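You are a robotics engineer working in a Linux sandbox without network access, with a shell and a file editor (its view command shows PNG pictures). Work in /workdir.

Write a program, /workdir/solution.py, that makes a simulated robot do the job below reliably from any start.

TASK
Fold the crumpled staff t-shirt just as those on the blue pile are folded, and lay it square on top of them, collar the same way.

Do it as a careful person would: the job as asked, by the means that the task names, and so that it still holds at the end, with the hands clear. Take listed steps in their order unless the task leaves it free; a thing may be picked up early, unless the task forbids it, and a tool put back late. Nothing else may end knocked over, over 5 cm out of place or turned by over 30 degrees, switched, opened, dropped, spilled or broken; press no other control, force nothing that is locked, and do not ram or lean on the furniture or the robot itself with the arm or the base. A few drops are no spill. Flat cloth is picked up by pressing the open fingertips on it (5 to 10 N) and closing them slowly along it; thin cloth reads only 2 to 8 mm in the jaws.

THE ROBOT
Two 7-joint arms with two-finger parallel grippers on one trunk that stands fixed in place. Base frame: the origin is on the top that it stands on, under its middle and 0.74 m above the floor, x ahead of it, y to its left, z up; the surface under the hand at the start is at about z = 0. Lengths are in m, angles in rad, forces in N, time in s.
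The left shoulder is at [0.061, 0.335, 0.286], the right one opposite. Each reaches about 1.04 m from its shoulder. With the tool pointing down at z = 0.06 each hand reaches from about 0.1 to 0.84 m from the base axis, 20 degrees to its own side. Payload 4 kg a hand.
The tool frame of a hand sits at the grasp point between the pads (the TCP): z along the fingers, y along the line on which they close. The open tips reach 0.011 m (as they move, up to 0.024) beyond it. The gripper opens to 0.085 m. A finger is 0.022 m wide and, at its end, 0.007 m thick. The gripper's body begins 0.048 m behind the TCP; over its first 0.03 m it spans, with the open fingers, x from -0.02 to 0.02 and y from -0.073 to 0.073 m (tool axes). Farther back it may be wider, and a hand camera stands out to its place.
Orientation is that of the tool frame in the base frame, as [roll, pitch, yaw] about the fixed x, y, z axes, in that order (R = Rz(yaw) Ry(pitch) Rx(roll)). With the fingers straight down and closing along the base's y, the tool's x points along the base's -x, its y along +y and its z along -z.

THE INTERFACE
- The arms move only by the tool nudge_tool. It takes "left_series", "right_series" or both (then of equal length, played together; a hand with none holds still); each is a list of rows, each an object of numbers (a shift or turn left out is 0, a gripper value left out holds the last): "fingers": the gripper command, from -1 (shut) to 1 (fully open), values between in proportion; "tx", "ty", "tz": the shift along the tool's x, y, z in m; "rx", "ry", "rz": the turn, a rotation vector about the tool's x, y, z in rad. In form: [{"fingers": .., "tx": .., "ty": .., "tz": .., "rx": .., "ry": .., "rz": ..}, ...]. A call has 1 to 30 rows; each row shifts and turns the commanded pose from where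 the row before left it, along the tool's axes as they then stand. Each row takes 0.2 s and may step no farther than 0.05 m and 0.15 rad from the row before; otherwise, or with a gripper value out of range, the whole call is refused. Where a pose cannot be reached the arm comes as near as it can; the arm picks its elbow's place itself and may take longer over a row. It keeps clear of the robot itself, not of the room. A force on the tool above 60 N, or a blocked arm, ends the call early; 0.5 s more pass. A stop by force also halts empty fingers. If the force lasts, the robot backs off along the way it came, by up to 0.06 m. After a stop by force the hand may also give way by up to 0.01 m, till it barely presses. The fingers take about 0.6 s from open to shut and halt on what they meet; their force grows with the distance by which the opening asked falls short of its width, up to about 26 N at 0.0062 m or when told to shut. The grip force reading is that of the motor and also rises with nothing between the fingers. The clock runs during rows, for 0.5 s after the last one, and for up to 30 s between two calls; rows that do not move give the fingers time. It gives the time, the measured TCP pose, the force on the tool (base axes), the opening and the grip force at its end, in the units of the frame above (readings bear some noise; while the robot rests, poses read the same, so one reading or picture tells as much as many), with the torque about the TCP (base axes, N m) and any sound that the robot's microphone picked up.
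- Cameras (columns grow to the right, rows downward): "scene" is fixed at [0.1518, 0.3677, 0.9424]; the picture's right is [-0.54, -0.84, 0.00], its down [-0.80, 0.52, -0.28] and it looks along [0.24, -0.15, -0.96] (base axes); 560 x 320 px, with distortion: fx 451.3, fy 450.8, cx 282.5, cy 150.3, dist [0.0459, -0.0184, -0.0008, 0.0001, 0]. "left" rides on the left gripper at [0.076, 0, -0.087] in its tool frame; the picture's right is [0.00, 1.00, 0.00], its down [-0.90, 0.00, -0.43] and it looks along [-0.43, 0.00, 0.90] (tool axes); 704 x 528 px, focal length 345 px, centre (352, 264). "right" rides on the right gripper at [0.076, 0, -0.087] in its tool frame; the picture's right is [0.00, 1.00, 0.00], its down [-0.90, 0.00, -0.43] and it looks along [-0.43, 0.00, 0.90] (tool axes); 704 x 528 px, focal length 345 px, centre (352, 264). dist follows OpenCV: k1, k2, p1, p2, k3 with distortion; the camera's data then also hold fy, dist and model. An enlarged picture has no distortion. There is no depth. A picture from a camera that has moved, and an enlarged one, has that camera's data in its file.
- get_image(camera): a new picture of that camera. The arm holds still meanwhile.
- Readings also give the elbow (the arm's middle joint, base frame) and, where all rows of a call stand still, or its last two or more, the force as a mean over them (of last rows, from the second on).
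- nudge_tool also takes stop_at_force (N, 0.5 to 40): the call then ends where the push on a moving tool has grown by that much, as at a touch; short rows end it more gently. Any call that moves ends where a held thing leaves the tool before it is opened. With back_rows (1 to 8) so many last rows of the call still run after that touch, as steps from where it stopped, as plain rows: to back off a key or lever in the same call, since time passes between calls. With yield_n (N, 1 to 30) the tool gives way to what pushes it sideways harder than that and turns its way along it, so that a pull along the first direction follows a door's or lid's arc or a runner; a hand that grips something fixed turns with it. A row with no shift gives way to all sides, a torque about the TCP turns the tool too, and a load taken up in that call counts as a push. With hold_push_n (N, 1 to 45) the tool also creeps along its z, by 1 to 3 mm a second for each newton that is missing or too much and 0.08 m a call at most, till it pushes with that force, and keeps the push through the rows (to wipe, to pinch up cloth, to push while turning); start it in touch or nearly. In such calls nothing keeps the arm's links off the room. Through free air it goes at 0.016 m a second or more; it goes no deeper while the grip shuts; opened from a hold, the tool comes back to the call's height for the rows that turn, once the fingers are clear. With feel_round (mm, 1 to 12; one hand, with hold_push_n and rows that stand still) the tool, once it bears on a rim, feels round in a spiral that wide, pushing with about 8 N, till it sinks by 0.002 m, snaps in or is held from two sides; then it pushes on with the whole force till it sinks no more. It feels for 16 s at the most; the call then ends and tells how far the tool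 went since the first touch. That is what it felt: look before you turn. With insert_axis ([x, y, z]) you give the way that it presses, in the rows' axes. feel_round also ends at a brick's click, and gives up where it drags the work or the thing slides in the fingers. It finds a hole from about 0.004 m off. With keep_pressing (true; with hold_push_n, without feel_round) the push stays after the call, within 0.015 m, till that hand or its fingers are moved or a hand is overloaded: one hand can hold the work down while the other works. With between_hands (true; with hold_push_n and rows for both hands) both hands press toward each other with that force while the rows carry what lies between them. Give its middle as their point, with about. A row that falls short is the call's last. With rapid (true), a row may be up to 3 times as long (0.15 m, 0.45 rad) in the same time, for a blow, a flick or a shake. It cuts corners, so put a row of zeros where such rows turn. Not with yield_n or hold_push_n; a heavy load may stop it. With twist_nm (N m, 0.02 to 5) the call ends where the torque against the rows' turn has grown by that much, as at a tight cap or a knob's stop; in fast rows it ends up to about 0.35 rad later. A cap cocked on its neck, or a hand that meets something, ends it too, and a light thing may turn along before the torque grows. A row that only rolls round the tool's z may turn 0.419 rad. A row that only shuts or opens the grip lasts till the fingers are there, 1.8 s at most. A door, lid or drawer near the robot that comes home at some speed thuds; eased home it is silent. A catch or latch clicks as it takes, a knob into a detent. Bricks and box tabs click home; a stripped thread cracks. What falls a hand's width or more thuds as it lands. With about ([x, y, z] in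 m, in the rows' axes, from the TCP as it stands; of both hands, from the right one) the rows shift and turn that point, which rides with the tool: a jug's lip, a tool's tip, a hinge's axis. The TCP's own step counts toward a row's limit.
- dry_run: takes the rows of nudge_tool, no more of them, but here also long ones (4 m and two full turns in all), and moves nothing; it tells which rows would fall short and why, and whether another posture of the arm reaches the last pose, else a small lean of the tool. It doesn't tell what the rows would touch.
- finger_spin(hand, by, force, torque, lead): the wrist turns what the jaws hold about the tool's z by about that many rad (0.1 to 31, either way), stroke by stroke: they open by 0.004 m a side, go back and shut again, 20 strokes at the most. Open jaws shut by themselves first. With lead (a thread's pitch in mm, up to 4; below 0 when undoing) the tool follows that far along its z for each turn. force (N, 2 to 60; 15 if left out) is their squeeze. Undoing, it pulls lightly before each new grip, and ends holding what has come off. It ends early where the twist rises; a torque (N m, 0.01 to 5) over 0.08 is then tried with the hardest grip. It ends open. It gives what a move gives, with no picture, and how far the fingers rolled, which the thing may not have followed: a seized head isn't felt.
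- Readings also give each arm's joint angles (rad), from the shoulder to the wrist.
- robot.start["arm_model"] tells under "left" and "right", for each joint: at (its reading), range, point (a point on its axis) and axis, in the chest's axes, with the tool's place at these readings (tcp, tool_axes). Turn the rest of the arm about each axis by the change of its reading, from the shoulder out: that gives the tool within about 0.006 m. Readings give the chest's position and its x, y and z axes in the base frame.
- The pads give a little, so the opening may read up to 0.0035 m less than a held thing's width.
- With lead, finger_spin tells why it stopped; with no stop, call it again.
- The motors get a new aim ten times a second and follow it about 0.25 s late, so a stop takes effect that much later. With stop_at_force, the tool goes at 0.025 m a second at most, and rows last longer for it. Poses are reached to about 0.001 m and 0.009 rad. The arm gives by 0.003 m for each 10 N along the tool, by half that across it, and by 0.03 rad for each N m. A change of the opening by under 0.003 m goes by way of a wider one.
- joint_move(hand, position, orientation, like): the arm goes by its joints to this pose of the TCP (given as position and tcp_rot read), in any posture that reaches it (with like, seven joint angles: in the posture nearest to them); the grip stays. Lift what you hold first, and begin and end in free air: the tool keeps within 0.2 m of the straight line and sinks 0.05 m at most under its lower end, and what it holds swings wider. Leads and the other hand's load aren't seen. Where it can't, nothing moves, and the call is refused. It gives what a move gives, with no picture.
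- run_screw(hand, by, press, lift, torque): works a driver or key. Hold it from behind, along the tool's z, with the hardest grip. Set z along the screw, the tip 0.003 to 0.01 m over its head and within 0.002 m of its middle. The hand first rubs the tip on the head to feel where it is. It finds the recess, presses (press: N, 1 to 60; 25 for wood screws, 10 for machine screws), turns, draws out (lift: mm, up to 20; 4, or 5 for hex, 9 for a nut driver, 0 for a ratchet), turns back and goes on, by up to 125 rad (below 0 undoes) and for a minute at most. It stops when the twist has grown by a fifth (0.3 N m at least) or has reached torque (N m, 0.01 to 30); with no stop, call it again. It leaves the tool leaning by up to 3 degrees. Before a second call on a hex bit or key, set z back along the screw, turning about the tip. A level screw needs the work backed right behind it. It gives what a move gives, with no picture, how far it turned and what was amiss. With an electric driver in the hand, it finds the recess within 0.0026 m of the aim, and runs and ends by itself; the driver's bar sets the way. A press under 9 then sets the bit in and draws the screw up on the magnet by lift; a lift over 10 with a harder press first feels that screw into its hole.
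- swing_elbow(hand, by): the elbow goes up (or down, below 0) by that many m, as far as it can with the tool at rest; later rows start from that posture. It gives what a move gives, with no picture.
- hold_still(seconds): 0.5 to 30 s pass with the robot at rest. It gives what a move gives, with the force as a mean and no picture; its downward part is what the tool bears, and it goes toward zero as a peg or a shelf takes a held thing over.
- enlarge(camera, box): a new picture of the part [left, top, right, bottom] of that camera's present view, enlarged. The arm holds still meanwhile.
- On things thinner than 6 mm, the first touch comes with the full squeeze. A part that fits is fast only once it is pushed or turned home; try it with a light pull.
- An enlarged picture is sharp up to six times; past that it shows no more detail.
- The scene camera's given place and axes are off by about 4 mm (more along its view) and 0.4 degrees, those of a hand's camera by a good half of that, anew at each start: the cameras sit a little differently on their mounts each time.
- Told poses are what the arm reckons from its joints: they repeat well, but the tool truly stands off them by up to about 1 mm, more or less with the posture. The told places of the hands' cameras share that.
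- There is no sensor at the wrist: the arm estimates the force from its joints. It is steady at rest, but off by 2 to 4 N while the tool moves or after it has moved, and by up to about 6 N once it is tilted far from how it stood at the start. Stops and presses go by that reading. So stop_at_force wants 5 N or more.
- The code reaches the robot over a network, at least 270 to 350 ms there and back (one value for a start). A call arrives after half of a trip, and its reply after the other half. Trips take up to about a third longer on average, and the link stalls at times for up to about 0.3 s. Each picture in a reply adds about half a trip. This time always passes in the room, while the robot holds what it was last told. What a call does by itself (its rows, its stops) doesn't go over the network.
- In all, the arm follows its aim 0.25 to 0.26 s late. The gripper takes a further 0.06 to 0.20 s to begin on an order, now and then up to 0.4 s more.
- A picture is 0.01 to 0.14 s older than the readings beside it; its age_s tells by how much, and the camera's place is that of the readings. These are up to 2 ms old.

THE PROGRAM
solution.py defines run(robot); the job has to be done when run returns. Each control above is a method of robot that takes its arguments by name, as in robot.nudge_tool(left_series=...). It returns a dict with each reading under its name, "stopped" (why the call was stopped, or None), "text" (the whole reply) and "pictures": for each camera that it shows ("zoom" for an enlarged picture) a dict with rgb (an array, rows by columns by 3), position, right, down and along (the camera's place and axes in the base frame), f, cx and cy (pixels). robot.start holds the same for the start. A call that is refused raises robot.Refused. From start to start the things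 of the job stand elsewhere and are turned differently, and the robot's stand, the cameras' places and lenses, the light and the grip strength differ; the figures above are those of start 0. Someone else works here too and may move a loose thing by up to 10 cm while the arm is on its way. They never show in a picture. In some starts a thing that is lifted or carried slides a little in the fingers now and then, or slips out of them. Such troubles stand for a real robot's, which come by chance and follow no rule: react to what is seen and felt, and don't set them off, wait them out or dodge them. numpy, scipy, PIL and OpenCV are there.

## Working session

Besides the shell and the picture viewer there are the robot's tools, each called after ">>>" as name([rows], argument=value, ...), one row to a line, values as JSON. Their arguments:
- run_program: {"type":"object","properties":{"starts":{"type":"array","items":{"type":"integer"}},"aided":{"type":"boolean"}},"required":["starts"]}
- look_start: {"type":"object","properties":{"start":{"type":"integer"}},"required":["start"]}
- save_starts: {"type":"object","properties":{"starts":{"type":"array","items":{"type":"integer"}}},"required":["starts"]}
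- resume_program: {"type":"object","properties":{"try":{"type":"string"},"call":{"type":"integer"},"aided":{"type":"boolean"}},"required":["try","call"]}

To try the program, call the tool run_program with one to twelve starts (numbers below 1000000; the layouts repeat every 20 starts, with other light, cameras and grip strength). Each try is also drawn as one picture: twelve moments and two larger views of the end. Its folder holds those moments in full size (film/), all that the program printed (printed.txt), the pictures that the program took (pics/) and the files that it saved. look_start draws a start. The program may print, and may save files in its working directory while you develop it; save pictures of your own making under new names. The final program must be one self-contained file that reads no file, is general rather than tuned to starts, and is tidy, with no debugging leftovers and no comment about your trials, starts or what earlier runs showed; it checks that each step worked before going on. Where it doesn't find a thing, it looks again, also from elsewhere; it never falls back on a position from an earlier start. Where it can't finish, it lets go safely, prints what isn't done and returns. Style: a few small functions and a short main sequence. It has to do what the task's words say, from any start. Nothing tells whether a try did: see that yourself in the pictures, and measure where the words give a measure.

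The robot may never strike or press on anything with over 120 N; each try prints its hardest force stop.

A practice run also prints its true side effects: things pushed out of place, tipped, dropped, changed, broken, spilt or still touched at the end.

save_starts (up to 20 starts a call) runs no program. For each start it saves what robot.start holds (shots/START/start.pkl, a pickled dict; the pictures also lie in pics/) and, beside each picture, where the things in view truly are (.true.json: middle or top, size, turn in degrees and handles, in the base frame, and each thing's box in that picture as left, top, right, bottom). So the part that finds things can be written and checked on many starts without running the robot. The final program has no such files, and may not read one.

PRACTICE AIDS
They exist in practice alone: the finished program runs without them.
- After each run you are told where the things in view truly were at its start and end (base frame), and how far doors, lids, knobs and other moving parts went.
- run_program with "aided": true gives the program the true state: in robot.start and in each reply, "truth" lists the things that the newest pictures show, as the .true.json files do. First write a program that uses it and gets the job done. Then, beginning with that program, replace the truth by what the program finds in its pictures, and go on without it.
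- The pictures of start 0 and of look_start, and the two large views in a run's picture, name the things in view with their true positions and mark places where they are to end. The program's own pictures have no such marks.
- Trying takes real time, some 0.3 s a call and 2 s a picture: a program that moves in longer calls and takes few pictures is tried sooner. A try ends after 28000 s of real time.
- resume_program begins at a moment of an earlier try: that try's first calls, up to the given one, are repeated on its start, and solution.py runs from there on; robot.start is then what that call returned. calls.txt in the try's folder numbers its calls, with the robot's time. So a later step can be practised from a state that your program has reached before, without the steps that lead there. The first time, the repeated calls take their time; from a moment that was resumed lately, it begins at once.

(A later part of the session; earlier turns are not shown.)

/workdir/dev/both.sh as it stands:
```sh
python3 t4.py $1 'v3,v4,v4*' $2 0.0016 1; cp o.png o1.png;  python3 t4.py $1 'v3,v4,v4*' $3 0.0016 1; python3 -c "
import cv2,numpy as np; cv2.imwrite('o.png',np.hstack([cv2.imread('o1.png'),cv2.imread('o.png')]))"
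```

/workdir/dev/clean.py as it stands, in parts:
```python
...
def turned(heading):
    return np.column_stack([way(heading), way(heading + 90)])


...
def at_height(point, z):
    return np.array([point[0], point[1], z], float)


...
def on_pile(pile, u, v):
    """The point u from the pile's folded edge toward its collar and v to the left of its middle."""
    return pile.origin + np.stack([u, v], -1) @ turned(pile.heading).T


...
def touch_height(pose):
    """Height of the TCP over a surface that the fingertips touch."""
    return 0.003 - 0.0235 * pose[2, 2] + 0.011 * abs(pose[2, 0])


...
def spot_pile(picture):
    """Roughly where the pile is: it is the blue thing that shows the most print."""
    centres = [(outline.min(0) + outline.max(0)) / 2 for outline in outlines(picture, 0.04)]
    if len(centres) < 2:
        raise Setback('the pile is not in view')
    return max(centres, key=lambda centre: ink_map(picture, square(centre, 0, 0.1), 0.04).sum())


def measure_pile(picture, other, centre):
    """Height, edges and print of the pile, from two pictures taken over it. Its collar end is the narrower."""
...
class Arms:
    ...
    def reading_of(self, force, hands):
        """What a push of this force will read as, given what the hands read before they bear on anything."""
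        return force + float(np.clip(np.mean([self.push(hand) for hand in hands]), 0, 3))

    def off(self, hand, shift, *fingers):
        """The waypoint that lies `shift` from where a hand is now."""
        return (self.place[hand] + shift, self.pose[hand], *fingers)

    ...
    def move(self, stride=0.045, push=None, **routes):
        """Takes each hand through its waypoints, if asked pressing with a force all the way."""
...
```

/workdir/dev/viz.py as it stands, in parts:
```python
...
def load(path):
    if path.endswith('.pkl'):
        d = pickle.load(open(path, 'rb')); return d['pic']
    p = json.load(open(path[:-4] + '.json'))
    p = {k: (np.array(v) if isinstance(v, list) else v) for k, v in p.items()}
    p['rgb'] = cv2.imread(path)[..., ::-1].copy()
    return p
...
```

```bash
cd /workdir/dev; for s in 117 118 119 121 122 123 124 125 126 127 128 129; do echo == $s; grep -E '^(top|SETB)' ../runs/039_start$s/log.txt; done; sh both.sh 039 117,118,119,121,122,123 124,125,126,127,128,129
```

```text
== 117
top [-0.     -0.1321  0.0049  0.0106  2.5529] over
top [-0.0023 -0.132   0.0051  0.0106  1.2863] over
== 118
top [ 0.012  -0.1443  0.0027  0.0146  2.4507] over
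top [ 0.01   -0.1419  0.0037  0.0147  1.074 ] over
== 119
top [ 0.019  -0.1502  0.0043  0.0225  0.6128] over
top [ 0.014  -0.1483  0.0029  0.0198  0.1166] over
== 121
top [ 0.013  -0.134  -0.0056  0.016   9.9824] over
top [ 0.01   -0.131  -0.0064  0.014   5.5136] over
top [ 0.0042 -0.134  -0.0067  0.0141  5.297 ] over
top [ 0.0039 -0.1316 -0.0062  0.0141  3.4078] over
top [ 0.004  -0.1331 -0.0068  0.0137  3.0716] over
top [ 0.0038 -0.1325 -0.0066  0.0141  2.5938] over
== 122
top [ 0.024  -0.1563  0.0098  0.0216  5.3027] over
top [ 0.019  -0.156   0.009   0.0206  0.7692] over
top [ 0.018  -0.1554  0.0093  0.0196  0.5561] over
top [ 0.017  -0.1556  0.0092  0.02    0.5282] over
top [ 0.018  -0.1562  0.0095  0.0197  0.4441] over
top [ 0.015  -0.1561  0.0115  0.0182  0.0099] over
== 123
top [ 0.021  -0.1322 -0.0064  0.0147  4.899 ] over
top [ 0.017  -0.1309 -0.0062  0.0112  4.8929] over
top [ 0.017  -0.131  -0.0061  0.0114  4.9929] over
top [ 0.017  -0.1303 -0.006   0.0111  4.77  ] over
top [ 0.016  -0.1308 -0.0058  0.01    4.9545] over
top [ 0.016  -0.1306 -0.0057  0.011   4.7687] over
== 124
top [ 0.0033 -0.1288 -0.0044  0.0121  4.4031] over
top [ 0.0026 -0.1289 -0.0031  0.0117  1.8666] over
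== 125
top [ 0.022  -0.1388 -0.0087  0.0269  4.3146] over
top [ 0.017  -0.1353 -0.0092  0.0255  0.858 ] over
top [ 0.014  -0.135  -0.0082  0.0226  0.6379] over
== 126
top [ 0.02   -0.1605  0.0111  0.0181  6.9998] over
top [ 0.019  -0.1603  0.011   0.0183  6.8533] over
top [ 0.019  -0.1598  0.011   0.0174  6.8417] over
top [ 0.019  -0.1597  0.011   0.0176  6.9032] over
top [ 0.019  -0.1585  0.0113  0.0184  6.7081] over
top [ 0.019  -0.1585  0.0111  0.0183  6.8501] over
== 127
top [ 0.0038 -0.1284 -0.0024  0.016   7.7789] over
top [ 0.0027 -0.1287 -0.0015  0.0156  5.2786] over
top [ 0.0014 -0.1291  0.0004  0.0149  2.8177] over
top [ 0.0007 -0.1282  0.0009  0.0152  1.5828] over
== 128
top [ 0.0057 -0.1326 -0.0085  0.0106  3.7471] over
top [ 0.0052 -0.1325 -0.0088  0.0109  1.3899] over
== 129
top [ 0.016  -0.1766  0.0374  0.045   5.059 ] over
top [ 0.016  -0.1765  0.0374  0.0448  2.7904] over
top [ 0.016  -0.176   0.0334  0.0375  0.6847] over
top [ 0.016  -0.1761  0.0305  0.0335  0.627 ] over
top [ 0.017  -0.1744  0.029   0.0318  0.4809] over
top [ 0.021  -0.1726  0.0262  0.03    0.1228] over
```

View /workdir/dev/o.png

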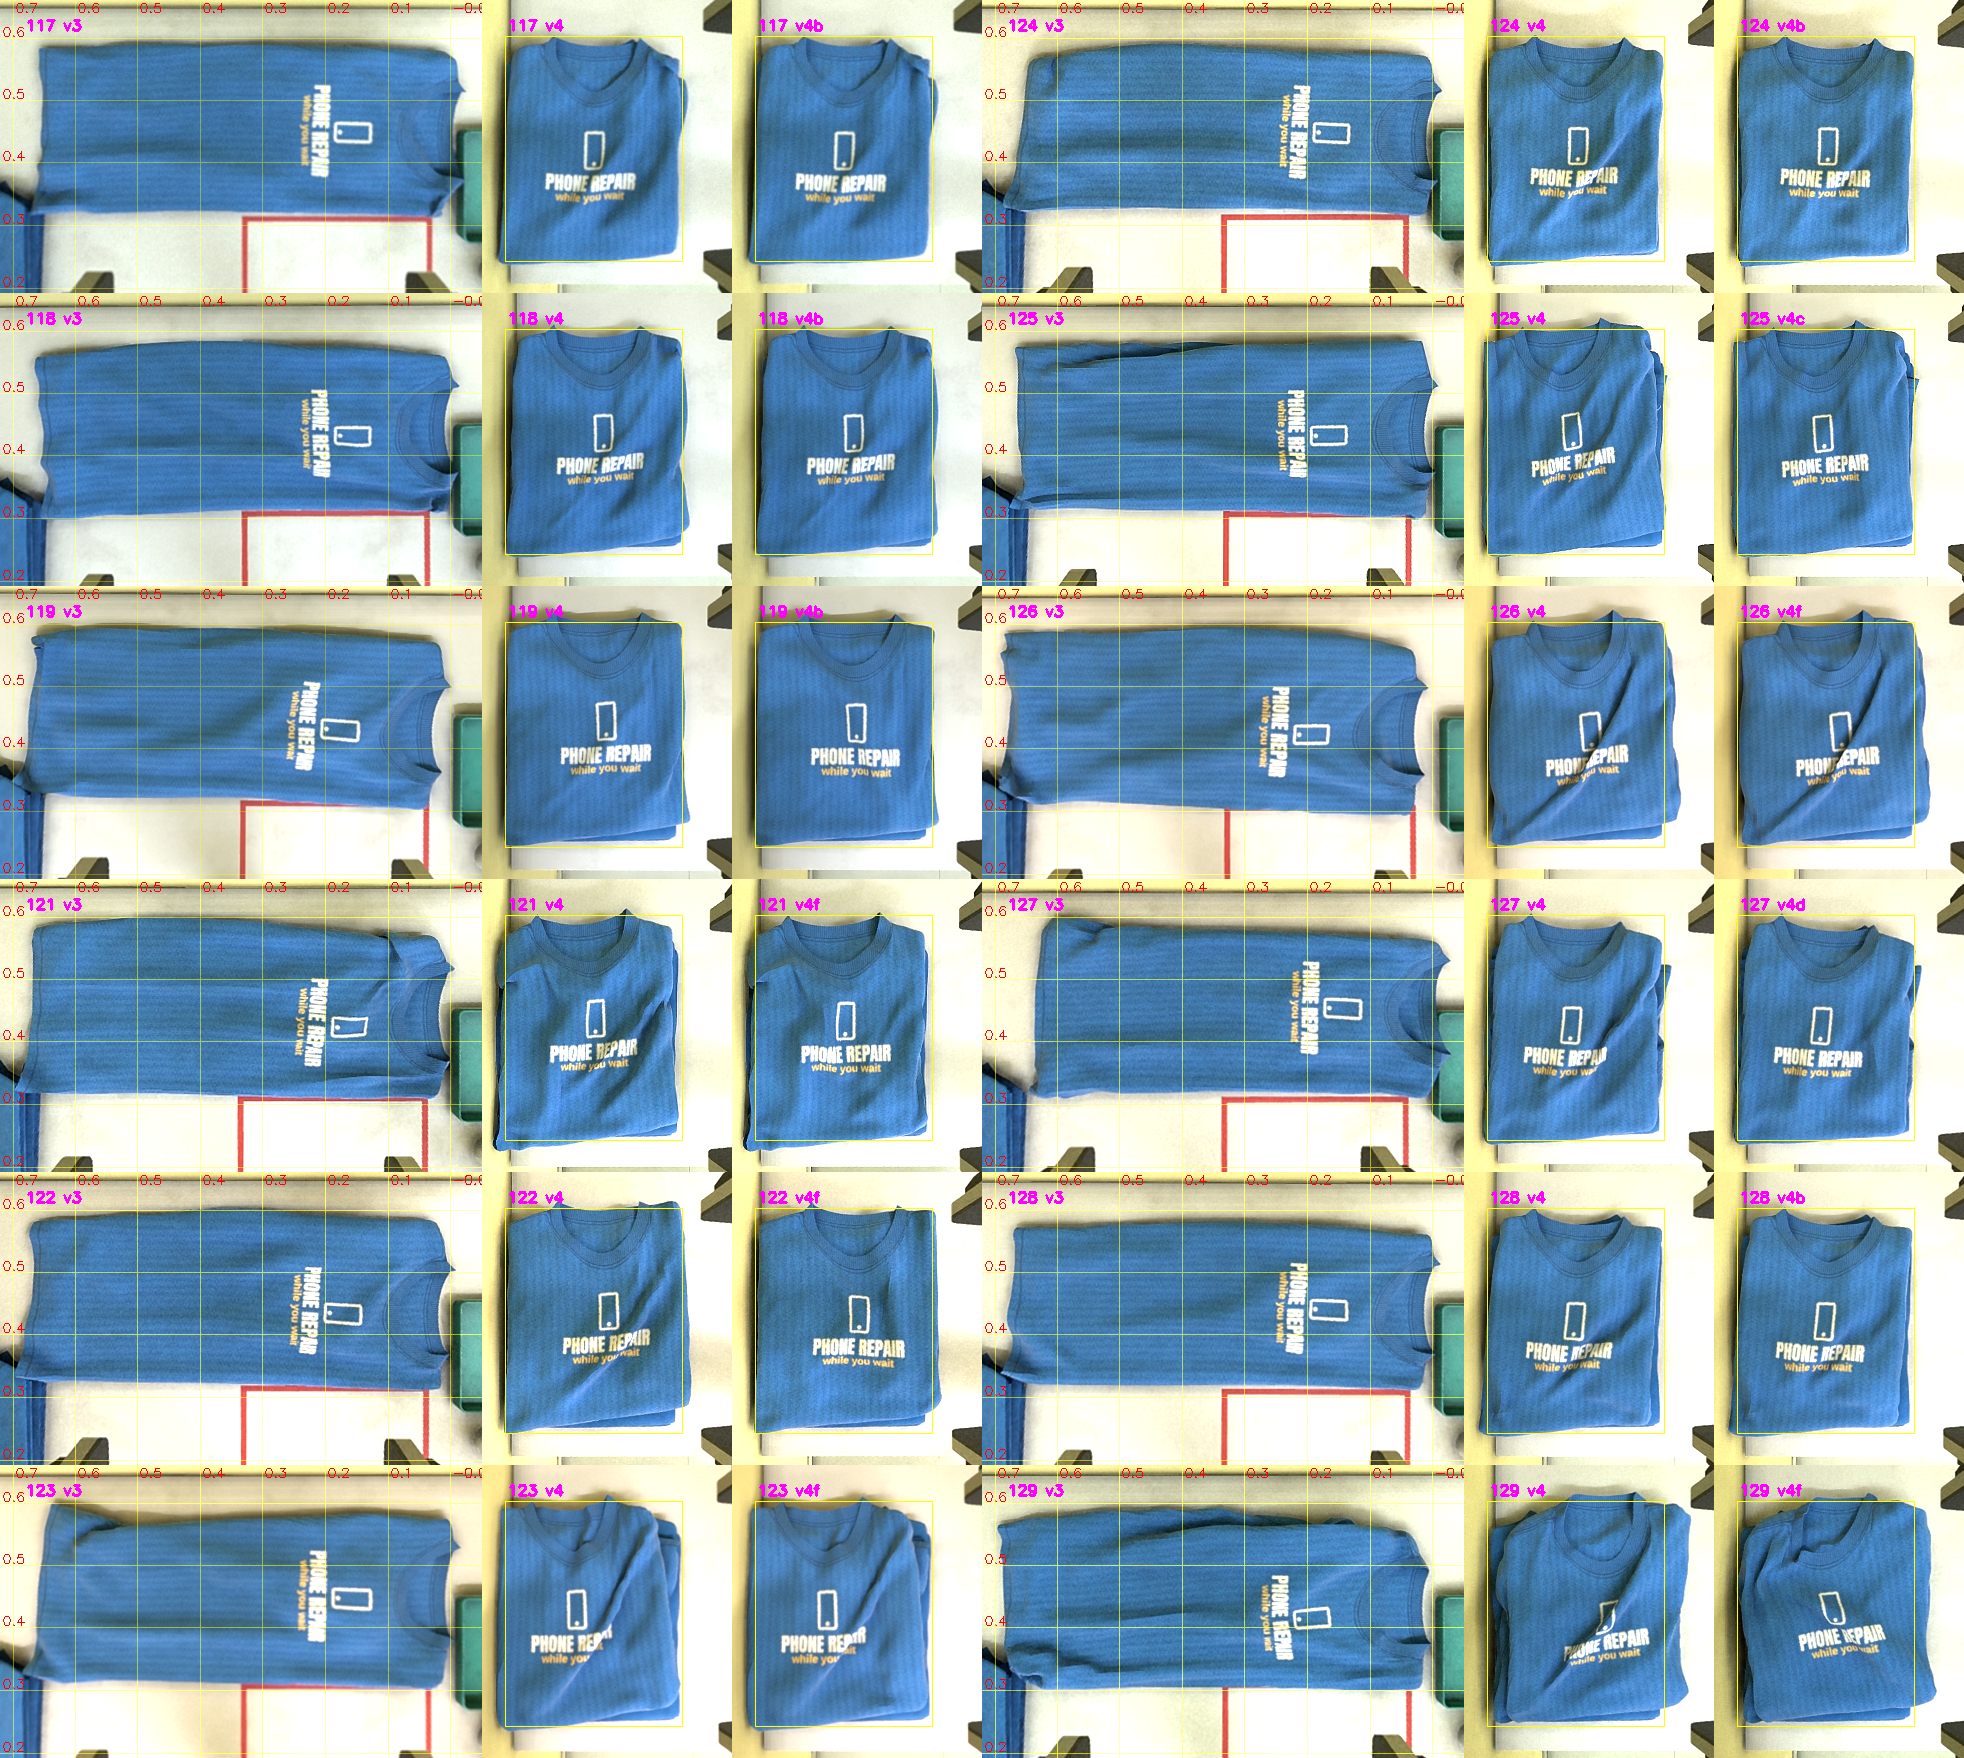

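```bash
cd /workdir/dev; for s in 123 126 122 125 127 121 129; do echo == $s; grep -E '^(top|  \[slide)' ../runs/039_start$s/log.txt | cut -c1-150; done
```

```text
== 123
top [ 0.021  -0.1322 -0.0064  0.0147  4.899 ] over
  [slide/square_up] real 1697 t 221.4 | l [0.084, 0.6966, 0.0838] F [1.5, 0.2, 0.3] o 0.0 q [-0.9, 0.5, 0.6, 2.3, -0.1, 0.3, -0.1] 
  [slide/square_up] real 1731 t 223.8 | l [0.0696, 0.6887, 0.118] F [0.9, -0.1, -1.5] o 0.0 q [-0.9, 0.4, 0.6, 2.3, -0.1, 0.4, -0.1] 
top [ 0.017  -0.1309 -0.0062  0.0112  4.8929] over
  [slide/square_up] real 1751 t 230.0 | l [0.082, 0.6974, 0.0849] F [2.4, 0.2, 0.6] o 0.0 q [-0.9, 0.5, 0.6, 2.3, -0.1, 0.3, -0.0] 
  [slide/square_up] real 1777 t 232.4 | l [0.0722, 0.6894, 0.1237] F [-0.5, 0.0, -1.2] o 0.0 q [-0.8, 0.4, 0.7, 2.2, -0.1, 0.4, -0.1] 
top [ 0.017  -0.131  -0.0061  0.0114  4.9929] over
  [slide/square_up] real 1795 t 238.5 | l [0.0806, 0.6975, 0.0833] F [1.3, -0.5, 1.1] o 0.0 q [-0.9, 0.5, 0.6, 2.3, -0.2, 0.3, -0.0] 
  [slide/square_up] real 1818 t 240.9 | l [0.0711, 0.6906, 0.1192] F [0.8, -1.7, -0.4] o 0.0 q [-0.8, 0.4, 0.7, 2.2, -0.1, 0.4, -0.0] 
top [ 0.017  -0.1303 -0.006   0.0111  4.77  ] over
  [slide/square_up] real 1832 t 247.0 | l [0.0809, 0.6976, 0.0843] F [1.4, 0.0, 1.9] o 0.0 q [-0.9, 0.5, 0.6, 2.3, -0.2, 0.3, -0.0] 
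  [slide/square_up] real 1855 t 249.4 | l [0.0702, 0.6904, 0.1203] F [0.6, 0.5, -0.6] o 0.0 q [-0.8, 0.4, 0.7, 2.2, -0.1, 0.4, -0.0] 
top [ 0.016  -0.1308 -0.0058  0.01    4.9545] over
  [slide/square_up] real 1869 t 255.8 | l [0.0791, 0.6975, 0.0844] F [2.7, -0.1, 1.3] o 0.0 q [-0.9, 0.5, 0.6, 2.3, -0.2, 0.3, 0.0] 
  [slide/square_up] real 1888 t 258.2 | l [0.0692, 0.6903, 0.1202] F [0.8, -0.6, -1.8] o 0.0 q [-0.8, 0.4, 0.7, 2.2, -0.1, 0.4, -0.0] 
top [ 0.016  -0.1306 -0.0057  0.011   4.7687] over
== 126
top [ 0.02   -0.1605  0.0111  0.0181  6.9998] over
  [slide/square_up] real 1521 t 217.1 | l [0.0863, 0.6735, 0.0833] F [-1.1, -0.4, 0.0] o 0.0 q [-0.9, 0.4, 0.5, 2.3, 0.0, 0.3, -0.2] 
  [slide/square_up] real 1564 t 219.5 | l [0.0742, 0.6661, 0.1214] F [-1.0, 0.4, 0.1] o 0.0 q [-0.9, 0.3, 0.6, 2.3, 0.1, 0.4, -0.2] 
top [ 0.019  -0.1603  0.011   0.0183  6.8533] over
  [slide/square_up] real 1588 t 225.8 | l [0.0877, 0.6729, 0.0822] F [-1.8, 0.2, 0.6] o 0.0 q [-0.9, 0.4, 0.5, 2.3, -0.0, 0.3, -0.2] 
  [slide/square_up] real 1623 t 228.3 | l [0.0759, 0.6665, 0.1167] F [-0.1, -0.6, -1.1] o 0.0 q [-0.9, 0.3, 0.6, 2.3, 0.1, 0.4, -0.2] 
top [ 0.019  -0.1598  0.011   0.0174  6.8417] over
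  [slide/square_up] real 1646 t 234.7 | l [0.0871, 0.6742, 0.0824] F [-0.7, -0.5, -0.8] o 0.0 q [-0.9, 0.5, 0.5, 2.3, -0.0, 0.3, -0.2] 
  [slide/square_up] real 1677 t 237.1 | l [0.0753, 0.6669, 0.1221] F [-0.3, 0.2, 0.1] o 0.0 q [-0.8, 0.3, 0.6, 2.3, 0.0, 0.4, -0.2] 
top [ 0.019  -0.1597  0.011   0.0176  6.9032] over
  [slide/square_up] real 1697 t 243.3 | l [0.0865, 0.6734, 0.0826] F [1.1, 0.8, -0.1] o 0.0 q [-0.9, 0.5, 0.6, 2.3, -0.1, 0.3, -0.1] 
  [slide/square_up] real 1727 t 245.8 | l [0.0742, 0.6675, 0.1165] F [-0.8, -0.4, -0.2] o 0.0 q [-0.8, 0.3, 0.6, 2.3, 0.0, 0.4, -0.2] 
top [ 0.019  -0.1585  0.0113  0.0184  6.7081] over
  [slide/square_up] real 1744 t 252.2 | l [0.0852, 0.673, 0.0833] F [0.1, 0.8, 1.5] o 0.0 q [-0.9, 0.5, 0.6, 2.3, -0.1, 0.3, -0.1] 
  [slide/square_up] real 1769 t 254.7 | l [0.0733, 0.6658, 0.1183] F [0.4, 0.7, 0.5] o 0.0 q [-0.8, 0.3, 0.7, 2.3, -0.0, 0.4, -0.1] 
top [ 0.019  -0.1585  0.0111  0.0183  6.8501] over
== 122
top [ 0.024  -0.1563  0.0098  0.0216  5.3027] over
  [slide/square_up] real 1502 t 219.0 | l [0.0868, 0.6769, 0.0769] F [0.0, -0.2, 0.1] o 0.0 q [-0.9, 0.5, 0.5, 2.3, 0.1, 0.3, -0.3] 
  [slide/square_up] real 1554 t 221.5 | l [0.0693, 0.6696, 0.1123] F [0.7, -0.3, -0.4] o 0.0 q [-0.9, 0.3, 0.5, 2.3, 0.1, 0.4, -0.3] 
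top [ 0.019  -0.156   0.009   0.0206  0.7692] over
  [slide/square_up] real 1584 t 227.7 | l [0.0825, 0.6785, 0.0752] F [0.4, 1.3, -1.7] o 0.0 q [-1.0, 0.5, 0.5, 2.3, 0.0, 0.3, -0.2] 
  [slide/square_up] real 1627 t 230.1 | l [0.07, 0.6712, 0.1115] F [2.9, 1.7, -1.5] o 0.0 q [-0.9, 0.3, 0.5, 2.3, 0.1, 0.4, -0.2] 
top [ 0.018  -0.1554  0.0093  0.0196  0.5561] over
  [slide/square_up] real 1652 t 236.3 | l [0.081, 0.6772, 0.0758] F [-0.7, 0.6, -1.5] o 0.0 q [-1.0, 0.5, 0.5, 2.3, -0.0, 0.3, -0.2] 
  [slide/square_up] real 1686 t 238.7 | l [0.0706, 0.6699, 0.1139] F [0.3, 1.9, -1.9] o 0.0 q [-0.9, 0.3, 0.6, 2.3, 0.0, 0.4, -0.2] 
top [ 0.017  -0.1556  0.0092  0.02    0.5282] over
  [slide/square_up] real 1710 t 244.8 | l [0.0798, 0.6778, 0.0747] F [1.5, 1.6, -2.8] o 0.0 q [-0.9, 0.5, 0.5, 2.3, -0.0, 0.3, -0.2] 
  [slide/square_up] real 1738 t 247.2 | l [0.0691, 0.6704, 0.111] F [1.8, 0.5, -1.1] o 0.0 q [-0.9, 0.4, 0.6, 2.3, 0.0, 0.4, -0.2] 
top [ 0.018  -0.1562  0.0095  0.0197  0.4441] over
  [slide/square_up] real 1757 t 253.4 | l [0.081, 0.6774, 0.0768] F [0.5, 0.1, -1.8] o 0.0 q [-0.9, 0.5, 0.5, 2.3, -0.1, 0.3, -0.1] 
  [slide/square_up] real 1783 t 255.9 | l [0.069, 0.6701, 0.1112] F [1.6, 0.7, -1.5] o 0.0 q [-0.9, 0.4, 0.6, 2.3, -0.0, 0.4, -0.1] 
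top [ 0.015  -0.1561  0.0115  0.0182  0.0099] over
== 125
top [ 0.022  -0.1388 -0.0087  0.0269  4.3146] over
  [slide/square_up] real 1831 t 236.0 | l [0.0828, 0.6879, 0.0766] F [2.0, -0.4, 2.2] o 0.0 q [-0.9, 0.5, 0.6, 2.3, -0.2, 0.3, -0.0] 
  [slide/square_up] real 1855 t 238.4 | l [0.0678, 0.68, 0.1123] F [0.0, 1.1, 1.2] o 0.0 q [-0.9, 0.4, 0.7, 2.3, -0.1, 0.4, -0.0] 
top [ 0.017  -0.1353 -0.0092  0.0255  0.858 ] over
  [slide/square_up] real 1866 t 244.6 | l [0.0783, 0.6922, 0.0752] F [2.9, -0.8, 3.0] o 0.0 q [-0.9, 0.5, 0.6, 2.3, -0.2, 0.3, 0.0] 
  [slide/square_up] real 1884 t 247.0 | l [0.0691, 0.6848, 0.1118] F [1.1, 0.4, 0.7] o 0.0 q [-0.8, 0.4, 0.7, 2.3, -0.1, 0.4, -0.0] 
top [ 0.014  -0.135  -0.0082  0.0226  0.6379] over
== 127
top [ 0.0038 -0.1284 -0.0024  0.016   7.7789] over
  [slide/square_up] real 1757 t 225.3 | l [0.0635, 0.6985, 0.0749] F [-1.2, -0.5, 0.4] o 0.0 q [-1.0, 0.5, 0.4, 2.3, 0.0, 0.3, -0.2] 
  [slide/square_up] real 1784 t 227.8 | l [0.0591, 0.6913, 0.1107] F [-0.9, 0.0, -2.1] o 0.0 q [-1.0, 0.4, 0.5, 2.3, 0.1, 0.4, -0.2] 
top [ 0.0027 -0.1287 -0.0015  0.0156  5.2786] over
  [slide/square_up] real 1803 t 234.1 | l [0.0627, 0.6971, 0.075] F [0.1, -0.3, 0.4] o 0.0 q [-1.0, 0.5, 0.5, 2.3, -0.0, 0.3, -0.1] 
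  [slide/square_up] real 1825 t 236.6 | l [0.0567, 0.6903, 0.11] F [-0.4, 1.0, -1.4] o 0.0 q [-1.0, 0.4, 0.5, 2.3, 0.0, 0.4, -0.1] 
top [ 0.0014 -0.1291  0.0004  0.0149  2.8177] over
  [slide/square_up] real 1840 t 242.9 | l [0.063, 0.6978, 0.0741] F [-0.1, -1.3, 0.8] o 0.0 q [-1.0, 0.5, 0.5, 2.3, -0.1, 0.3, -0.0] 
  [slide/square_up] real 1862 t 245.4 | l [0.0577, 0.6902, 0.1096] F [-1.4, 0.5, -0.7] o 0.0 q [-1.0, 0.4, 0.6, 2.3, -0.0, 0.4, -0.1] 
top [ 0.0007 -0.1282  0.0009  0.0152  1.5828] over
== 121
top [ 0.013  -0.134  -0.0056  0.016   9.9824] over
  [slide/square_up] real 2024 t 274.6 | l [0.0725, 0.6963, 0.0833] F [1.1, -1.0, -0.3] o 0.0 q [-1.0, 0.5, 0.5, 2.3, -0.1, 0.3, -0.1] 
  [slide/square_up] real 2037 t 277.0 | l [0.067, 0.689, 0.1192] F [1.0, -0.3, -1.3] o 0.0 q [-0.9, 0.4, 0.6, 2.2, -0.0, 0.4, -0.1] 
top [ 0.01   -0.131  -0.0064  0.014   5.5136] over
  [slide/square_up] real 2044 t 283.2 | l [0.0688, 0.7016, 0.0833] F [-1.2, 0.4, -0.9] o 0.0 q [-1.0, 0.5, 0.5, 2.2, -0.1, 0.3, -0.0] 
  [slide/square_up] real 2056 t 285.6 | l [0.0637, 0.6946, 0.1164] F [-0.2, 1.1, -2.1] o 0.0 q [-0.9, 0.4, 0.6, 2.2, -0.1, 0.4, -0.0] 
top [ 0.0042 -0.134  -0.0067  0.0141  5.297 ] over
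  [slide/square_up] real 2067 t 291.9 | l [0.0646, 0.6978, 0.0823] F [-0.3, 0.3, -0.5] o 0.0 q [-1.0, 0.5, 0.5, 2.3, -0.1, 0.3, 0.0] 
  [slide/square_up] real 2081 t 294.3 | l [0.0587, 0.6903, 0.1158] F [0.0, -1.0, -1.8] o 0.0 q [-0.9, 0.4, 0.6, 2.3, -0.1, 0.4, -0.0] 
top [ 0.0039 -0.1316 -0.0062  0.0141  3.4078] over
  [slide/square_up] real 2093 t 300.6 | l [0.0646, 0.7016, 0.0827] F [0.3, -0.2, -2.7] o 0.0 q [-1.0, 0.5, 0.6, 2.3, -0.2, 0.3, 0.0] 
  [slide/square_up] real 2111 t 303.0 | l [0.0582, 0.6951, 0.1132] F [0.6, -0.3, -1.4] o 0.0 q [-0.9, 0.4, 0.6, 2.2, -0.1, 0.4, 0.0] 
top [ 0.004  -0.1331 -0.0068  0.0137  3.0716] over
  [slide/square_up] real 2123 t 309.3 | l [0.0641, 0.6982, 0.083] F [1.5, 0.3, -1.9] o 0.0 q [-0.9, 0.5, 0.6, 2.3, -0.2, 0.3, 0.1] 
  [slide/square_up] real 2141 t 311.7 | l [0.058, 0.692, 0.115] F [-0.1, -0.5, -3.3] o 0.0 q [-0.9, 0.4, 0.7, 2.3, -0.1, 0.4, 0.0] 
top [ 0.0038 -0.1325 -0.0066  0.0141  2.5938] over
== 129
top [ 0.016  -0.1766  0.0374  0.045   5.059 ] over
  [slide/square_up] real 1507 t 214.7 | l [0.2396, 0.855, 0.0825] F [-0.1, -3.9, 3.1] o 0.0 q [-0.6, 0.8, 0.7, 1.8, 0.1, 0.4, -1.2] 
  [slide/square_up] real 1557 t 217.2 | l [0.2495, 0.8689, 0.1187] F [1.0, -2.0, 0.3] o 0.0 q [-0.6, 0.8, 0.7, 1.7, 0.1, 0.5, -1.2] 
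top [ 0.016  -0.1765  0.0374  0.0448  2.7904] over
  [slide/square_up] real 1580 t 223.6 | l [0.2391, 0.8564, 0.0821] F [1.3, -1.7, 1.0] o 0.0 q [-0.6, 0.8, 0.7, 1.8, 0.1, 0.4, -1.2] 
  [slide/square_up] real 1623 t 226.1 | l [0.2496, 0.8696, 0.1192] F [1.1, -3.1, -0.7] o 0.0 q [-0.6, 0.8, 0.7, 1.7, 0.1, 0.5, -1.1] 
top [ 0.016  -0.176   0.0334  0.0375  0.6847] over
  [slide/square_up] real 1647 t 232.5 | l [0.2377, 0.86, 0.0822] F [0.6, -3.6, -0.3] o 0.0 q [-0.6, 0.8, 0.7, 1.8, 0.0, 0.4, -1.1] 
  [slide/square_up] real 1681 t 234.9 | l [0.2485, 0.87, 0.1181] F [0.7, -3.7, 1.1] o 0.0 q [-0.5, 0.8, 0.7, 1.7, 0.0, 0.5, -1.1] 
top [ 0.016  -0.1761  0.0305  0.0335  0.627 ] over
  [slide/square_up] real 1706 t 241.5 | l [0.2394, 0.8633, 0.0825] F [1.6, -3.7, 2.0] o 0.0 q [-0.6, 0.8, 0.7, 1.8, 0.0, 0.4, -1.1] 
  [slide/square_up] real 1735 t 243.9 | l [0.2493, 0.8708, 0.1182] F [0.5, -3.2, 0.3] o 0.0 q [-0.5, 0.8, 0.7, 1.7, 0.0, 0.5, -1.1] 
top [ 0.017  -0.1744  0.029   0.0318  0.4809] over
  [slide/square_up] real 1752 t 250.9 | l [0.2406, 0.8652, 0.0841] F [1.7, -3.4, 0.9] o 0.0 q [-0.5, 0.8, 0.7, 1.8, -0.0, 0.4, -1.1] 
  [slide/square_up] real 1778 t 253.4 | l [0.2509, 0.8709, 0.1179] F [2.4, -2.3, 1.4] o 0.0 q [-0.5, 0.8, 0.7, 1.7, -0.0, 0.5, -1.1] 
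top [ 0.021  -0.1726  0.0262  0.03    0.1228] over
```

```bash
cd /workdir/dev; python3 t4.py 039 'v2,v3,v4,v4*' 129,123,126 0.0012 1; cat mkres.py; cat t4.py
```

```text
import sys,pickle,glob,re,numpy as np
from clean import *
P={}
for name in sys.argv[1].split(','):
    d=f'/workdir/runs/{name}'
    g=lambda t:pickle.load(open(glob.glob(f'{d}/p_{t}_*.pkl')[0],'rb'))['pic']
    pile=measure_pile(g('vsc'),g('vsb'),spot_pile(g('vs'))); pile=find_pile_again(g('vp'),pile)
    L=open(d+'/log.txt').read().split('\n'); t=float(re.search(r' t ([\d.]+) ',L[L.index('  pic v4')-1])[1])
    call=min((l.split() for l in open(d+'/calls.txt') if l[0].isdigit()),key=lambda w:abs(float(w[1])-t))[0]
    print(name,'call',call,t)
    P[t]=f'Pile(np.array({pile.origin.tolist()}), {float(pile.heading)}, {pile.length}, {pile.width}, {float(pile.top)}, np.array({pile.logo.tolist()}), None)'
body=open(sys.argv[2]).read() if len(sys.argv)>2 else ''
open('/workdir/solution.py','w').write(open('clean.py').read()+open('tail2.py').read()+body+f'''
PILES = {P}
def run(robot):
    arms = Arms(robot)
    print(np.array(square_up(arms, eval(PILES[min(PILES, key=lambda t: abs(t - robot.start['t']))]))))
''')
from viz import *
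import glob,sys,re
run=sys.argv[1]; tags=sys.argv[2].split(','); rows=[]
res=float(sys.argv[4]) if len(sys.argv)>4 else 0.002
for d in sorted(glob.glob(f'/workdir/runs/{run}_start*'),key=lambda d:int(re.findall(r'start(\d+)',d)[0])):
  s=re.findall(r'start(\d+)',d)[0]
  if len(sys.argv)>3 and sys.argv[3]!='all' and s not in sys.argv[3].split(','): continue
  if not glob.glob(f'{d}/p_{tags[0].rstrip("*")}_*.pkl'): continue
  ims=[]; H=int(0.47/res)
  for t in tags:
    pile=t[1]=='4'; z,xr,yr=(.05,(-.04,0.43),(.58,.98)) if pile else (.01,(0.19,0.66),(-.05,.72))
    f=sorted(glob.glob(f'{d}/p_{t}_*.pkl'),key=lambda n:n.split('/p_')[1].split('_')[0])
    if f:
      im=ortho(load(f[-1]),z=z,xr=xr,yr=yr,res=res,grid=not pile); b=im[...,0][im[...,0]>im[...,2]*1.5]; im=np.clip(im*(170/np.median(b)),0,255).astype(np.uint8); t=f[-1].split('/p_')[1].split('_')[0]
      if pile: cv2.rectangle(im,(int((yr[1]-.943)/res),int((xr[1]-.372)/res)),(int((yr[1]-.659)/res),int((xr[1]-.012)/res)),(0,255,255),1)
    else: im=np.zeros((H,int((yr[1]-yr[0])/res),3),np.uint8)
    im=cv2.copyMakeBorder(im,0,max(0,H-im.shape[0]),0,0,0)[:H]; cv2.putText(im,s+' '+t,(25,30),0,.5,(255,0,255),2); ims.append(im)
  rows.append(np.hstack(ims))
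cv2.imwrite('o.png',sheet(rows,int(sys.argv[5]) if len(sys.argv)>5 else 1,1))
```

View /workdir/dev/o.png

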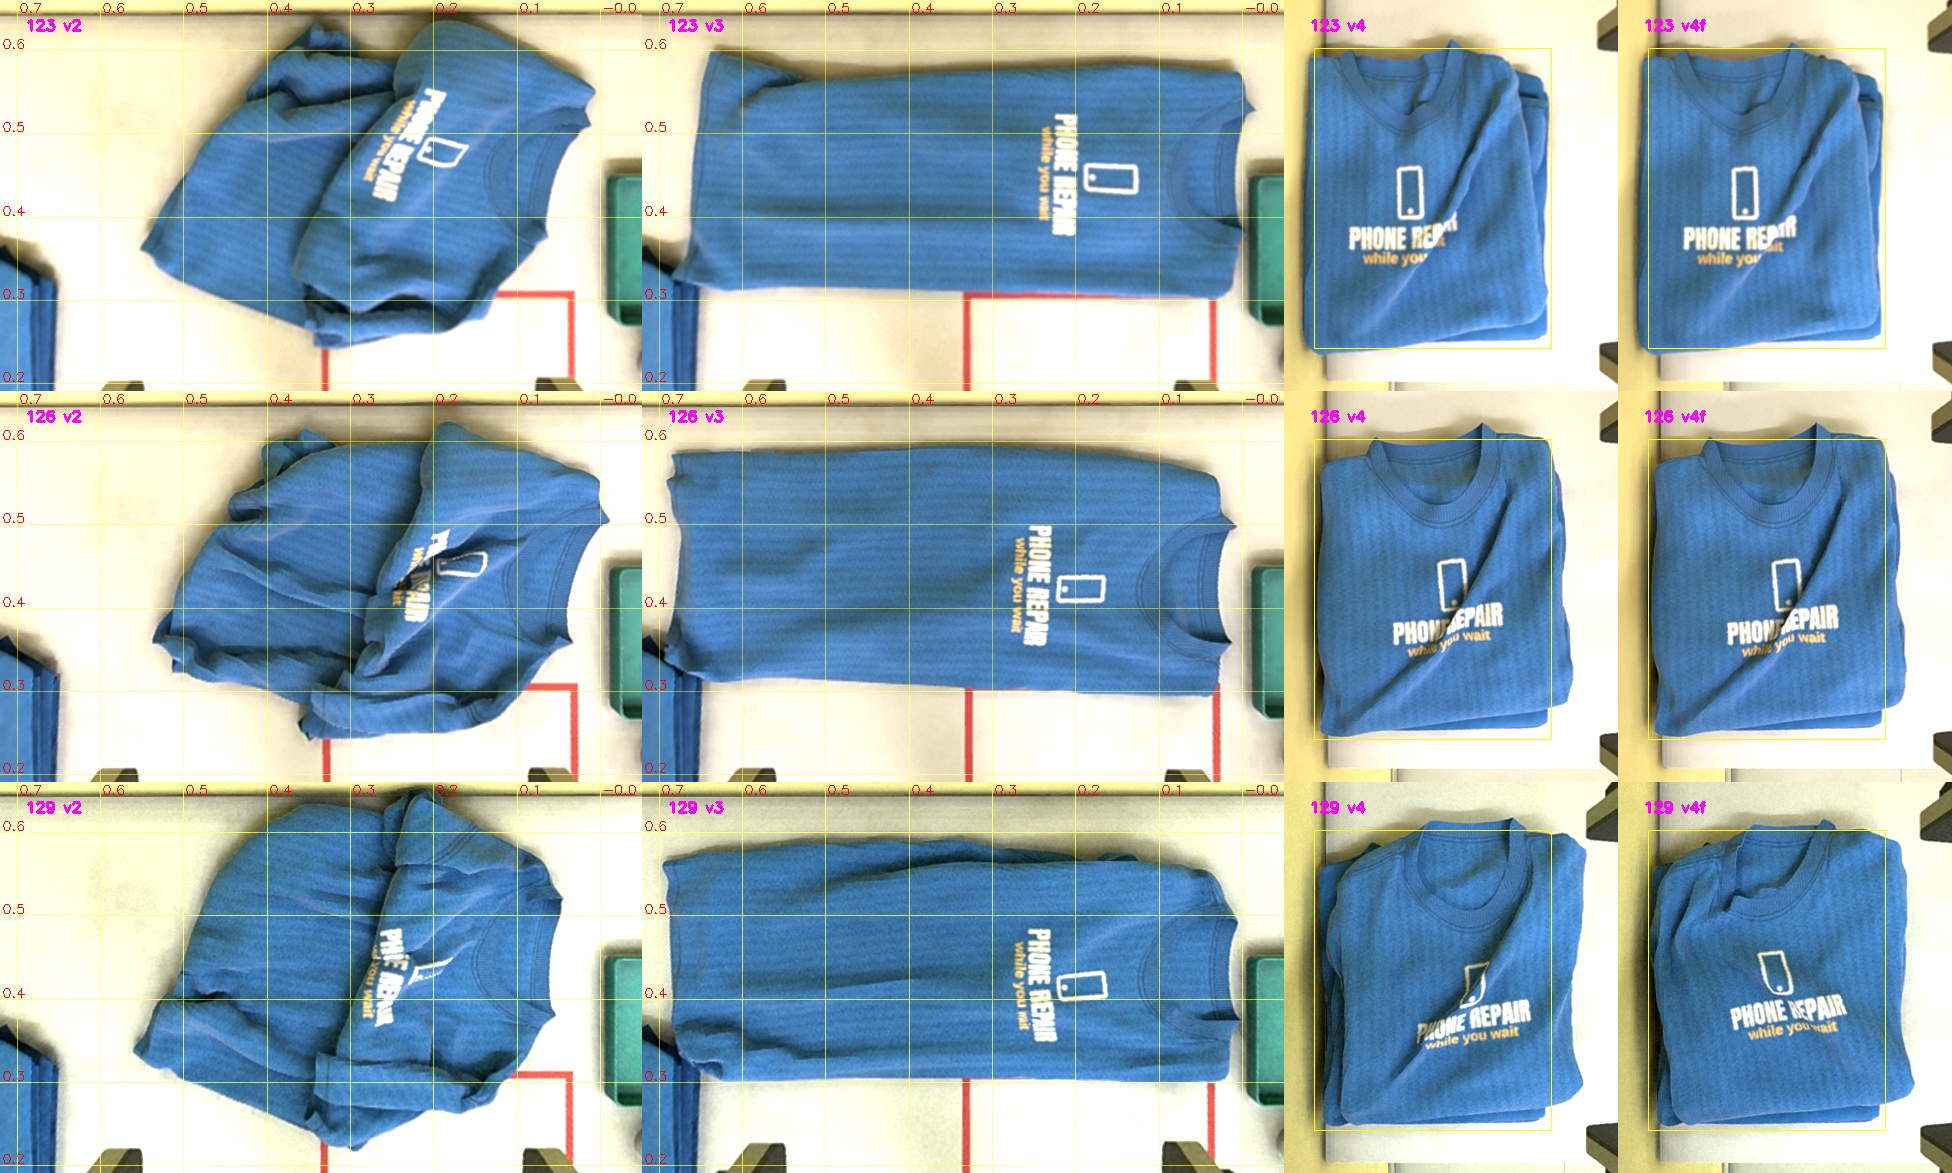

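```bash
cd /workdir/dev; ls ../runs | tail -22 | tr '\n' ' '; echo; for d in ../runs/037* ../runs/038*; do echo == $d; grep -E '^(top|  \[slide)' $d/log.txt | cut -c1-110; done; for s in 105 108 110 112; do echo == 036 $s; grep -E '^(top|  \[slide)' ../runs/036_start$s/log.txt | cut -c1-110; done; grep -n -A12 '^def slide' old/clean_036.py
```

```text
036_start109 036_start110 036_start111 036_start112 036_start113 036_start114 036_start115 036_start116 037_start114 038_start105 039_start117 039_start118 039_start119 039_start121 039_start122 039_start123 039_start124 039_start125 039_start126 039_start127 039_start128 039_start129 
== ../runs/037_start114
top [ 0.016  -0.1343  0.0004  0.0152  7.4622] over
  [slide/square_up] real 623 t 211.7 | l [0.0801, 0.6961, 0.0773] F [0.7, -0.9, 0.0] o 0.0 q [-1.0, 0.5, 0.4, 
  [slide/square_up] real 641 t 214.2 | l [0.0712, 0.6887, 0.1134] F [1.0, 0.2, -1.9] o 0.0 q [-1.0, 0.4, 0.4, 
top [ 0.012  -0.1312 -0.0003  0.0148  3.6283] over
  [slide/square_up] real 653 t 220.5 | l [0.0759, 0.6986, 0.0765] F [0.9, -0.6, -0.8] o 0.0 q [-1.0, 0.5, 0.4,
  [slide/square_up] real 674 t 222.9 | l [0.0701, 0.6918, 0.1113] F [0.6, 0.6, -0.5] o 0.0 q [-1.0, 0.4, 0.5, 
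top [ 0.0058 -0.1312 -0.0011  0.0136  0.5782] over
== ../runs/038_start105
top [ 0.018  -0.1493  0.0118  0.0201  5.079 ] over
  [slide/square_up] real 843 t 225.6 | l [0.0864, 0.6773, 0.075] F [-2.5, 0.4, 1.1] o 0.0 q [-0.9, 0.5, 0.5, 2
  [slide/square_up] real 860 t 228.1 | l [0.0755, 0.6686, 0.1119] F [-1.4, 0.9, -0.8] o 0.0 q [-0.8, 0.4, 0.6,
top [ 0.01   -0.1479  0.0114  0.0181  3.8648] over
  [slide/square_up] real 872 t 234.6 | l [0.0778, 0.6783, 0.0747] F [-1.4, -0.2, 0.1] o 0.0 q [-0.9, 0.5, 0.6,
  [slide/square_up] real 887 t 237.0 | l [0.0728, 0.6708, 0.1109] F [-0.5, 0.1, -0.7] o 0.0 q [-0.8, 0.4, 0.7,
top [ 0.009  -0.1477  0.0105  0.0184  2.865 ] over
  [slide/square_up] real 897 t 243.5 | l [0.0768, 0.6787, 0.0751] F [-1.3, 0.9, 1.3] o 0.0 q [-0.9, 0.5, 0.6, 
  [slide/square_up] real 911 t 246.0 | l [0.0722, 0.6715, 0.1112] F [-1.5, 0.3, 0.6] o 0.0 q [-0.8, 0.4, 0.7, 
top [ 0.008  -0.1471  0.0098  0.0169  2.0954] over
== 036 105
top [ 0.017  -0.1491  0.0112  0.0196  5.0803] over
  [slide/square_up] real 1810 t 223.8 | l [0.0847, 0.6786, 0.0716] F [-0.7, -0.4, 10.8] o 0.0 q [-0.9, 0.5, 0.
  [slide/square_up] real 1879 t 226.4 | l [0.0752, 0.6696, 0.107] F [-1.0, -0.2, -2.3] o 0.0 q [-0.8, 0.4, 0.6
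top [ 0.0013 -0.149   0.0186  0.0208  5.7399] over
  [slide/square_up] real 1892 t 232.4 | l [0.2288, 0.8749, 0.0722] F [-2.3, -1.6, 6.4] o 0.0 q [-0.5, 0.9, 0.8
  [slide/square_up] real 1925 t 234.9 | l [0.2399, 0.8703, 0.1024] F [-1.1, 1.2, -1.2] o 0.0 q [-0.5, 0.8, 0.8
top [-0.0157 -0.1407  0.0187  0.0228  4.1944] over
== 036 108
top [ 0.029  -0.1534  0.0063  0.0186  3.2038] over
  [slide/square_up] real 1764 t 223.3 | l [0.0931, 0.6775, 0.0739] F [0.4, 0.9, 4.2] o 0.0 q [-0.9, 0.5, 0.5, 
  [slide/square_up] real 1858 t 225.8 | l [0.071, 0.6696, 0.1081] F [-0.6, 2.7, -0.9] o 0.0 q [-0.9, 0.4, 0.6,
top [ 0.0037 -0.149   0.0183  0.025   3.5987] over
== 036 110
top [ 0.006  -0.1451  0.0033  0.0087  2.4995] over
  [slide/square_up] real 1864 t 231.2 | l [0.0709, 0.6851, 0.0737] F [1.2, -1.1, 3.1] o 0.0 q [-0.9, 0.5, 0.5,
  [slide/square_up] real 1917 t 233.6 | l [0.0661, 0.677, 0.1077] F [1.1, -0.4, -0.9] o 0.0 q [-0.9, 0.4, 0.6,
top [-0.0045 -0.1486  0.0132  0.0146  1.9701] over
== 036 112
top [ 0.0034 -0.1524  0.0094  0.0152  3.2611] over
  [slide/square_up] real 1797 t 238.9 | l [0.0665, 0.6782, 0.0792] F [-0.1, -2.0, -0.5] o 0.0 q [-1.0, 0.5, 0.
  [slide/square_up] real 1830 t 241.4 | l [0.0595, 0.6714, 0.109] F [0.5, -0.3, 0.1] o 0.0 q [-1.0, 0.4, 0.5, 
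top [ 0.0028 -0.1479  0.0086  0.0157  2.1472] over
  [slide/square_up] real 1850 t 248.0 | l [0.068, 0.6812, 0.0798] F [-0.9, 1.2, -0.4] o 0.0 q [-1.0, 0.5, 0.5,
  [slide/square_up] real 1877 t 250.4 | l [0.0615, 0.6758, 0.1101] F [0.6, 0.6, -0.4] o 0.0 q [-0.9, 0.4, 0.6,
top [ 0.0026 -0.1468  0.0083  0.0158  1.2955] over
551:def slide(arms, pile, pose, place, shift):
552-    """Slides the shirt on the pile with a brief press of the shut fingers; place and shift are in the pile's axes."""
553-    down = at_height(on_pile(pile, *place), pile.top + 0.016 + touch_height(pose))
554-    arms.move(left=[(down + [0, 0, 0.06], pose, -1), (down, pose)])
555-    along = at_height(turned(pile.heading) @ shift, 0)
556-    stroke = [f * along for f in (0, 0, 0, 0, 0.5, 1, 1)] + [along - 0.044 * pose[:, 2]]
557-    arms.move(push=arms.reading_of(6, ['left']), left=[arms.off('left', step) for step in stroke])
558-
559-
560-def let_go(arms):
561-    """Lowers whatever the hands hold, opens them and lifts them clear."""
562-    with suppress(Setback):
563-        arms.note(arms.call('hold_still', seconds=0.5), BOTH)
```

```bash
cd /workdir/dev; cat > t20.py <<'E'
import sys,pickle,glob,re,numpy as np
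from clean import *
for d in sorted(glob.glob('/workdir/runs/03[69]_start*')):
    g=lambda t:pickle.load(open(glob.glob(f'{d}/p_{t}_*.pkl')[0],'rb'))['pic']
    try:
        pile=measure_pile(g('vsc'),g('vsb'),spot_pile(g('vs')))
        print(d[-12:],'top %.4f len %.4f wid %.4f'%(pile.top,pile.length,pile.width),np.round(pile.origin,4),'%.1f'%pile.heading, 'f',g('vsc')['f'])
    except Exception as e: print(d,e)
E
python3 t20.py
```

```text
036_start105 top 0.0251 len 0.3553 wid 0.2873 [0.0194 0.7911] 1.4 f 344.8
036_start106 top 0.0355 len 0.3542 wid 0.2860 [0.0155 0.7942] 1.4 f 344.8
036_start107 top 0.0301 len 0.3559 wid 0.2876 [0.0202 0.7911] 1.5 f 344.8
036_start108 top 0.0288 len 0.3550 wid 0.2859 [0.0176 0.7936] 1.7 f 344.8
036_start109 top 0.0327 len 0.3571 wid 0.2872 [0.0181 0.7959] 1.2 f 344.8
036_start110 top 0.0291 len 0.3546 wid 0.2870 [0.0185 0.7959] 1.4 f 344.8
036_start111 top 0.0272 len 0.3553 wid 0.2865 [0.0184 0.7913] 1.5 f 344.8
036_start112 top 0.0359 len 0.3554 wid 0.2865 [0.0134 0.7943] 1.6 f 344.8
036_start113 top 0.0312 len 0.3535 wid 0.2855 [0.0192 0.7908] 1.0 f 344.8
036_start114 top 0.0271 len 0.3540 wid 0.2868 [0.0189 0.7921] 1.3 f 344.8
036_start115 top 0.0337 len 0.3528 wid 0.2854 [0.0197 0.7945] 1.5 f 344.8
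036_start116 top 0.0325 len 0.3526 wid 0.2845 [0.0167 0.7924] 1.7 f 344.8
039_start117 top 0.0345 len 0.3534 wid 0.2860 [0.0185 0.7958] 1.5 f 344.8
039_start118 top 0.0293 len 0.3525 wid 0.2837 [0.0168 0.7886] 1.4 f 344.8
039_start119 top 0.0326 len 0.3531 wid 0.2852 [0.0178 0.7945] 1.5 f 344.8
039_start121 top 0.0336 len 0.3547 wid 0.2856 [0.012  0.7961] 1.5 f 344.8
039_start122 top 0.0266 len 0.3557 wid 0.2881 [0.0143 0.7952] 1.6 f 344.8
039_start123 top 0.0350 len 0.3535 wid 0.2846 [0.0158 0.7924] 1.4 f 344.8
039_start124 top 0.0304 len 0.3527 wid 0.2848 [0.0151 0.7933] 1.5 f 344.8
039_start125 top 0.0267 len 0.3543 wid 0.2863 [0.0153 0.7896] 1.1 f 344.8
039_start126 top 0.0338 len 0.3548 wid 0.2864 [0.0188 0.7908] 1.3 f 344.8
039_start127 top 0.0251 len 0.3542 wid 0.2858 [0.0128 0.7904] 1.5 f 344.8
039_start128 top 0.0307 len 0.3532 wid 0.2845 [0.0158 0.7937] 1.2 f 344.8
039_start129 top 0.0324 len 0.3541 wid 0.2852 [0.0148 0.7929] 1.5 f 344.8
```

```bash
cd /workdir/dev; cat > ov1.py <<'E'

def slide(arms, pile, pose, place, shift):
    over = at_height(on_pile(pile, *place), 0.0475 + touch_height(pose))
    arms.move(left=[(over + [0, 0, 0.06], pose, -1)] + [(over, pose)] * 3)
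    along = at_height(turned(pile.heading) @ shift, 0)
    stroke = [f * along for f in (0, 0, 0, 0, 0, 0.5, 1)] + [along - 0.044 * pose[:, 2]]
    arms.move(push=arms.reading_of(3, ['left']), left=[arms.off('left', step) for step in stroke])
E
python3 mkres.py 039_start123,039_start126,039_start129 ov1.py
```

```text
039_start123 call 81 217.7
039_start126 call 81 213.3
039_start129 call 81 210.9
```

>>> resume_program(try="039_start123", call=81)

```text
start 123: the program ran to its end; ended at 262 s after 22 calls; force stops 0; side effects: none; picture: runs/040_start123/film.png
truly, at the start (base frame, m): crumpled staff t-shirt middle [0.255, 0.477, 0.021], its own corners (two of the hem, then the upper outer ends) [[0.152, 0.579, 0.002], [0.134, 0.447, 0.001], [0.146, 0.594, 0.025], [0.343, 0.48, 0.027]], the middle of its top edge [0.467, 0.563, 0.002], 26% lying open; folded staff t-shirt middle [0.195, 0.802, 0.029], turned -89.0 degrees; folded staff t-shirt middle [0.201, 0.794, 0.009], turned -91.0 degrees
truly, at the end (base frame, m): crumpled staff t-shirt middle [0.183, 0.816, 0.053], its own corners (two of the hem, then the upper outer ends) [[0.308, 0.881, 0.047], [0.315, 0.728, 0.044], [0.24, 0.858, 0.058], [0.263, 0.782, 0.055]], the middle of its top edge [0.358, 0.83, 0.041], 27% lying open; folded staff t-shirt middle [0.195, 0.802, 0.029], turned -89.0 degrees; folded staff t-shirt middle [0.201, 0.794, 0.009], turned -91.0 degrees
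[ 0.0041 -0.131  -0.0069  0.0079  3.1341]
```

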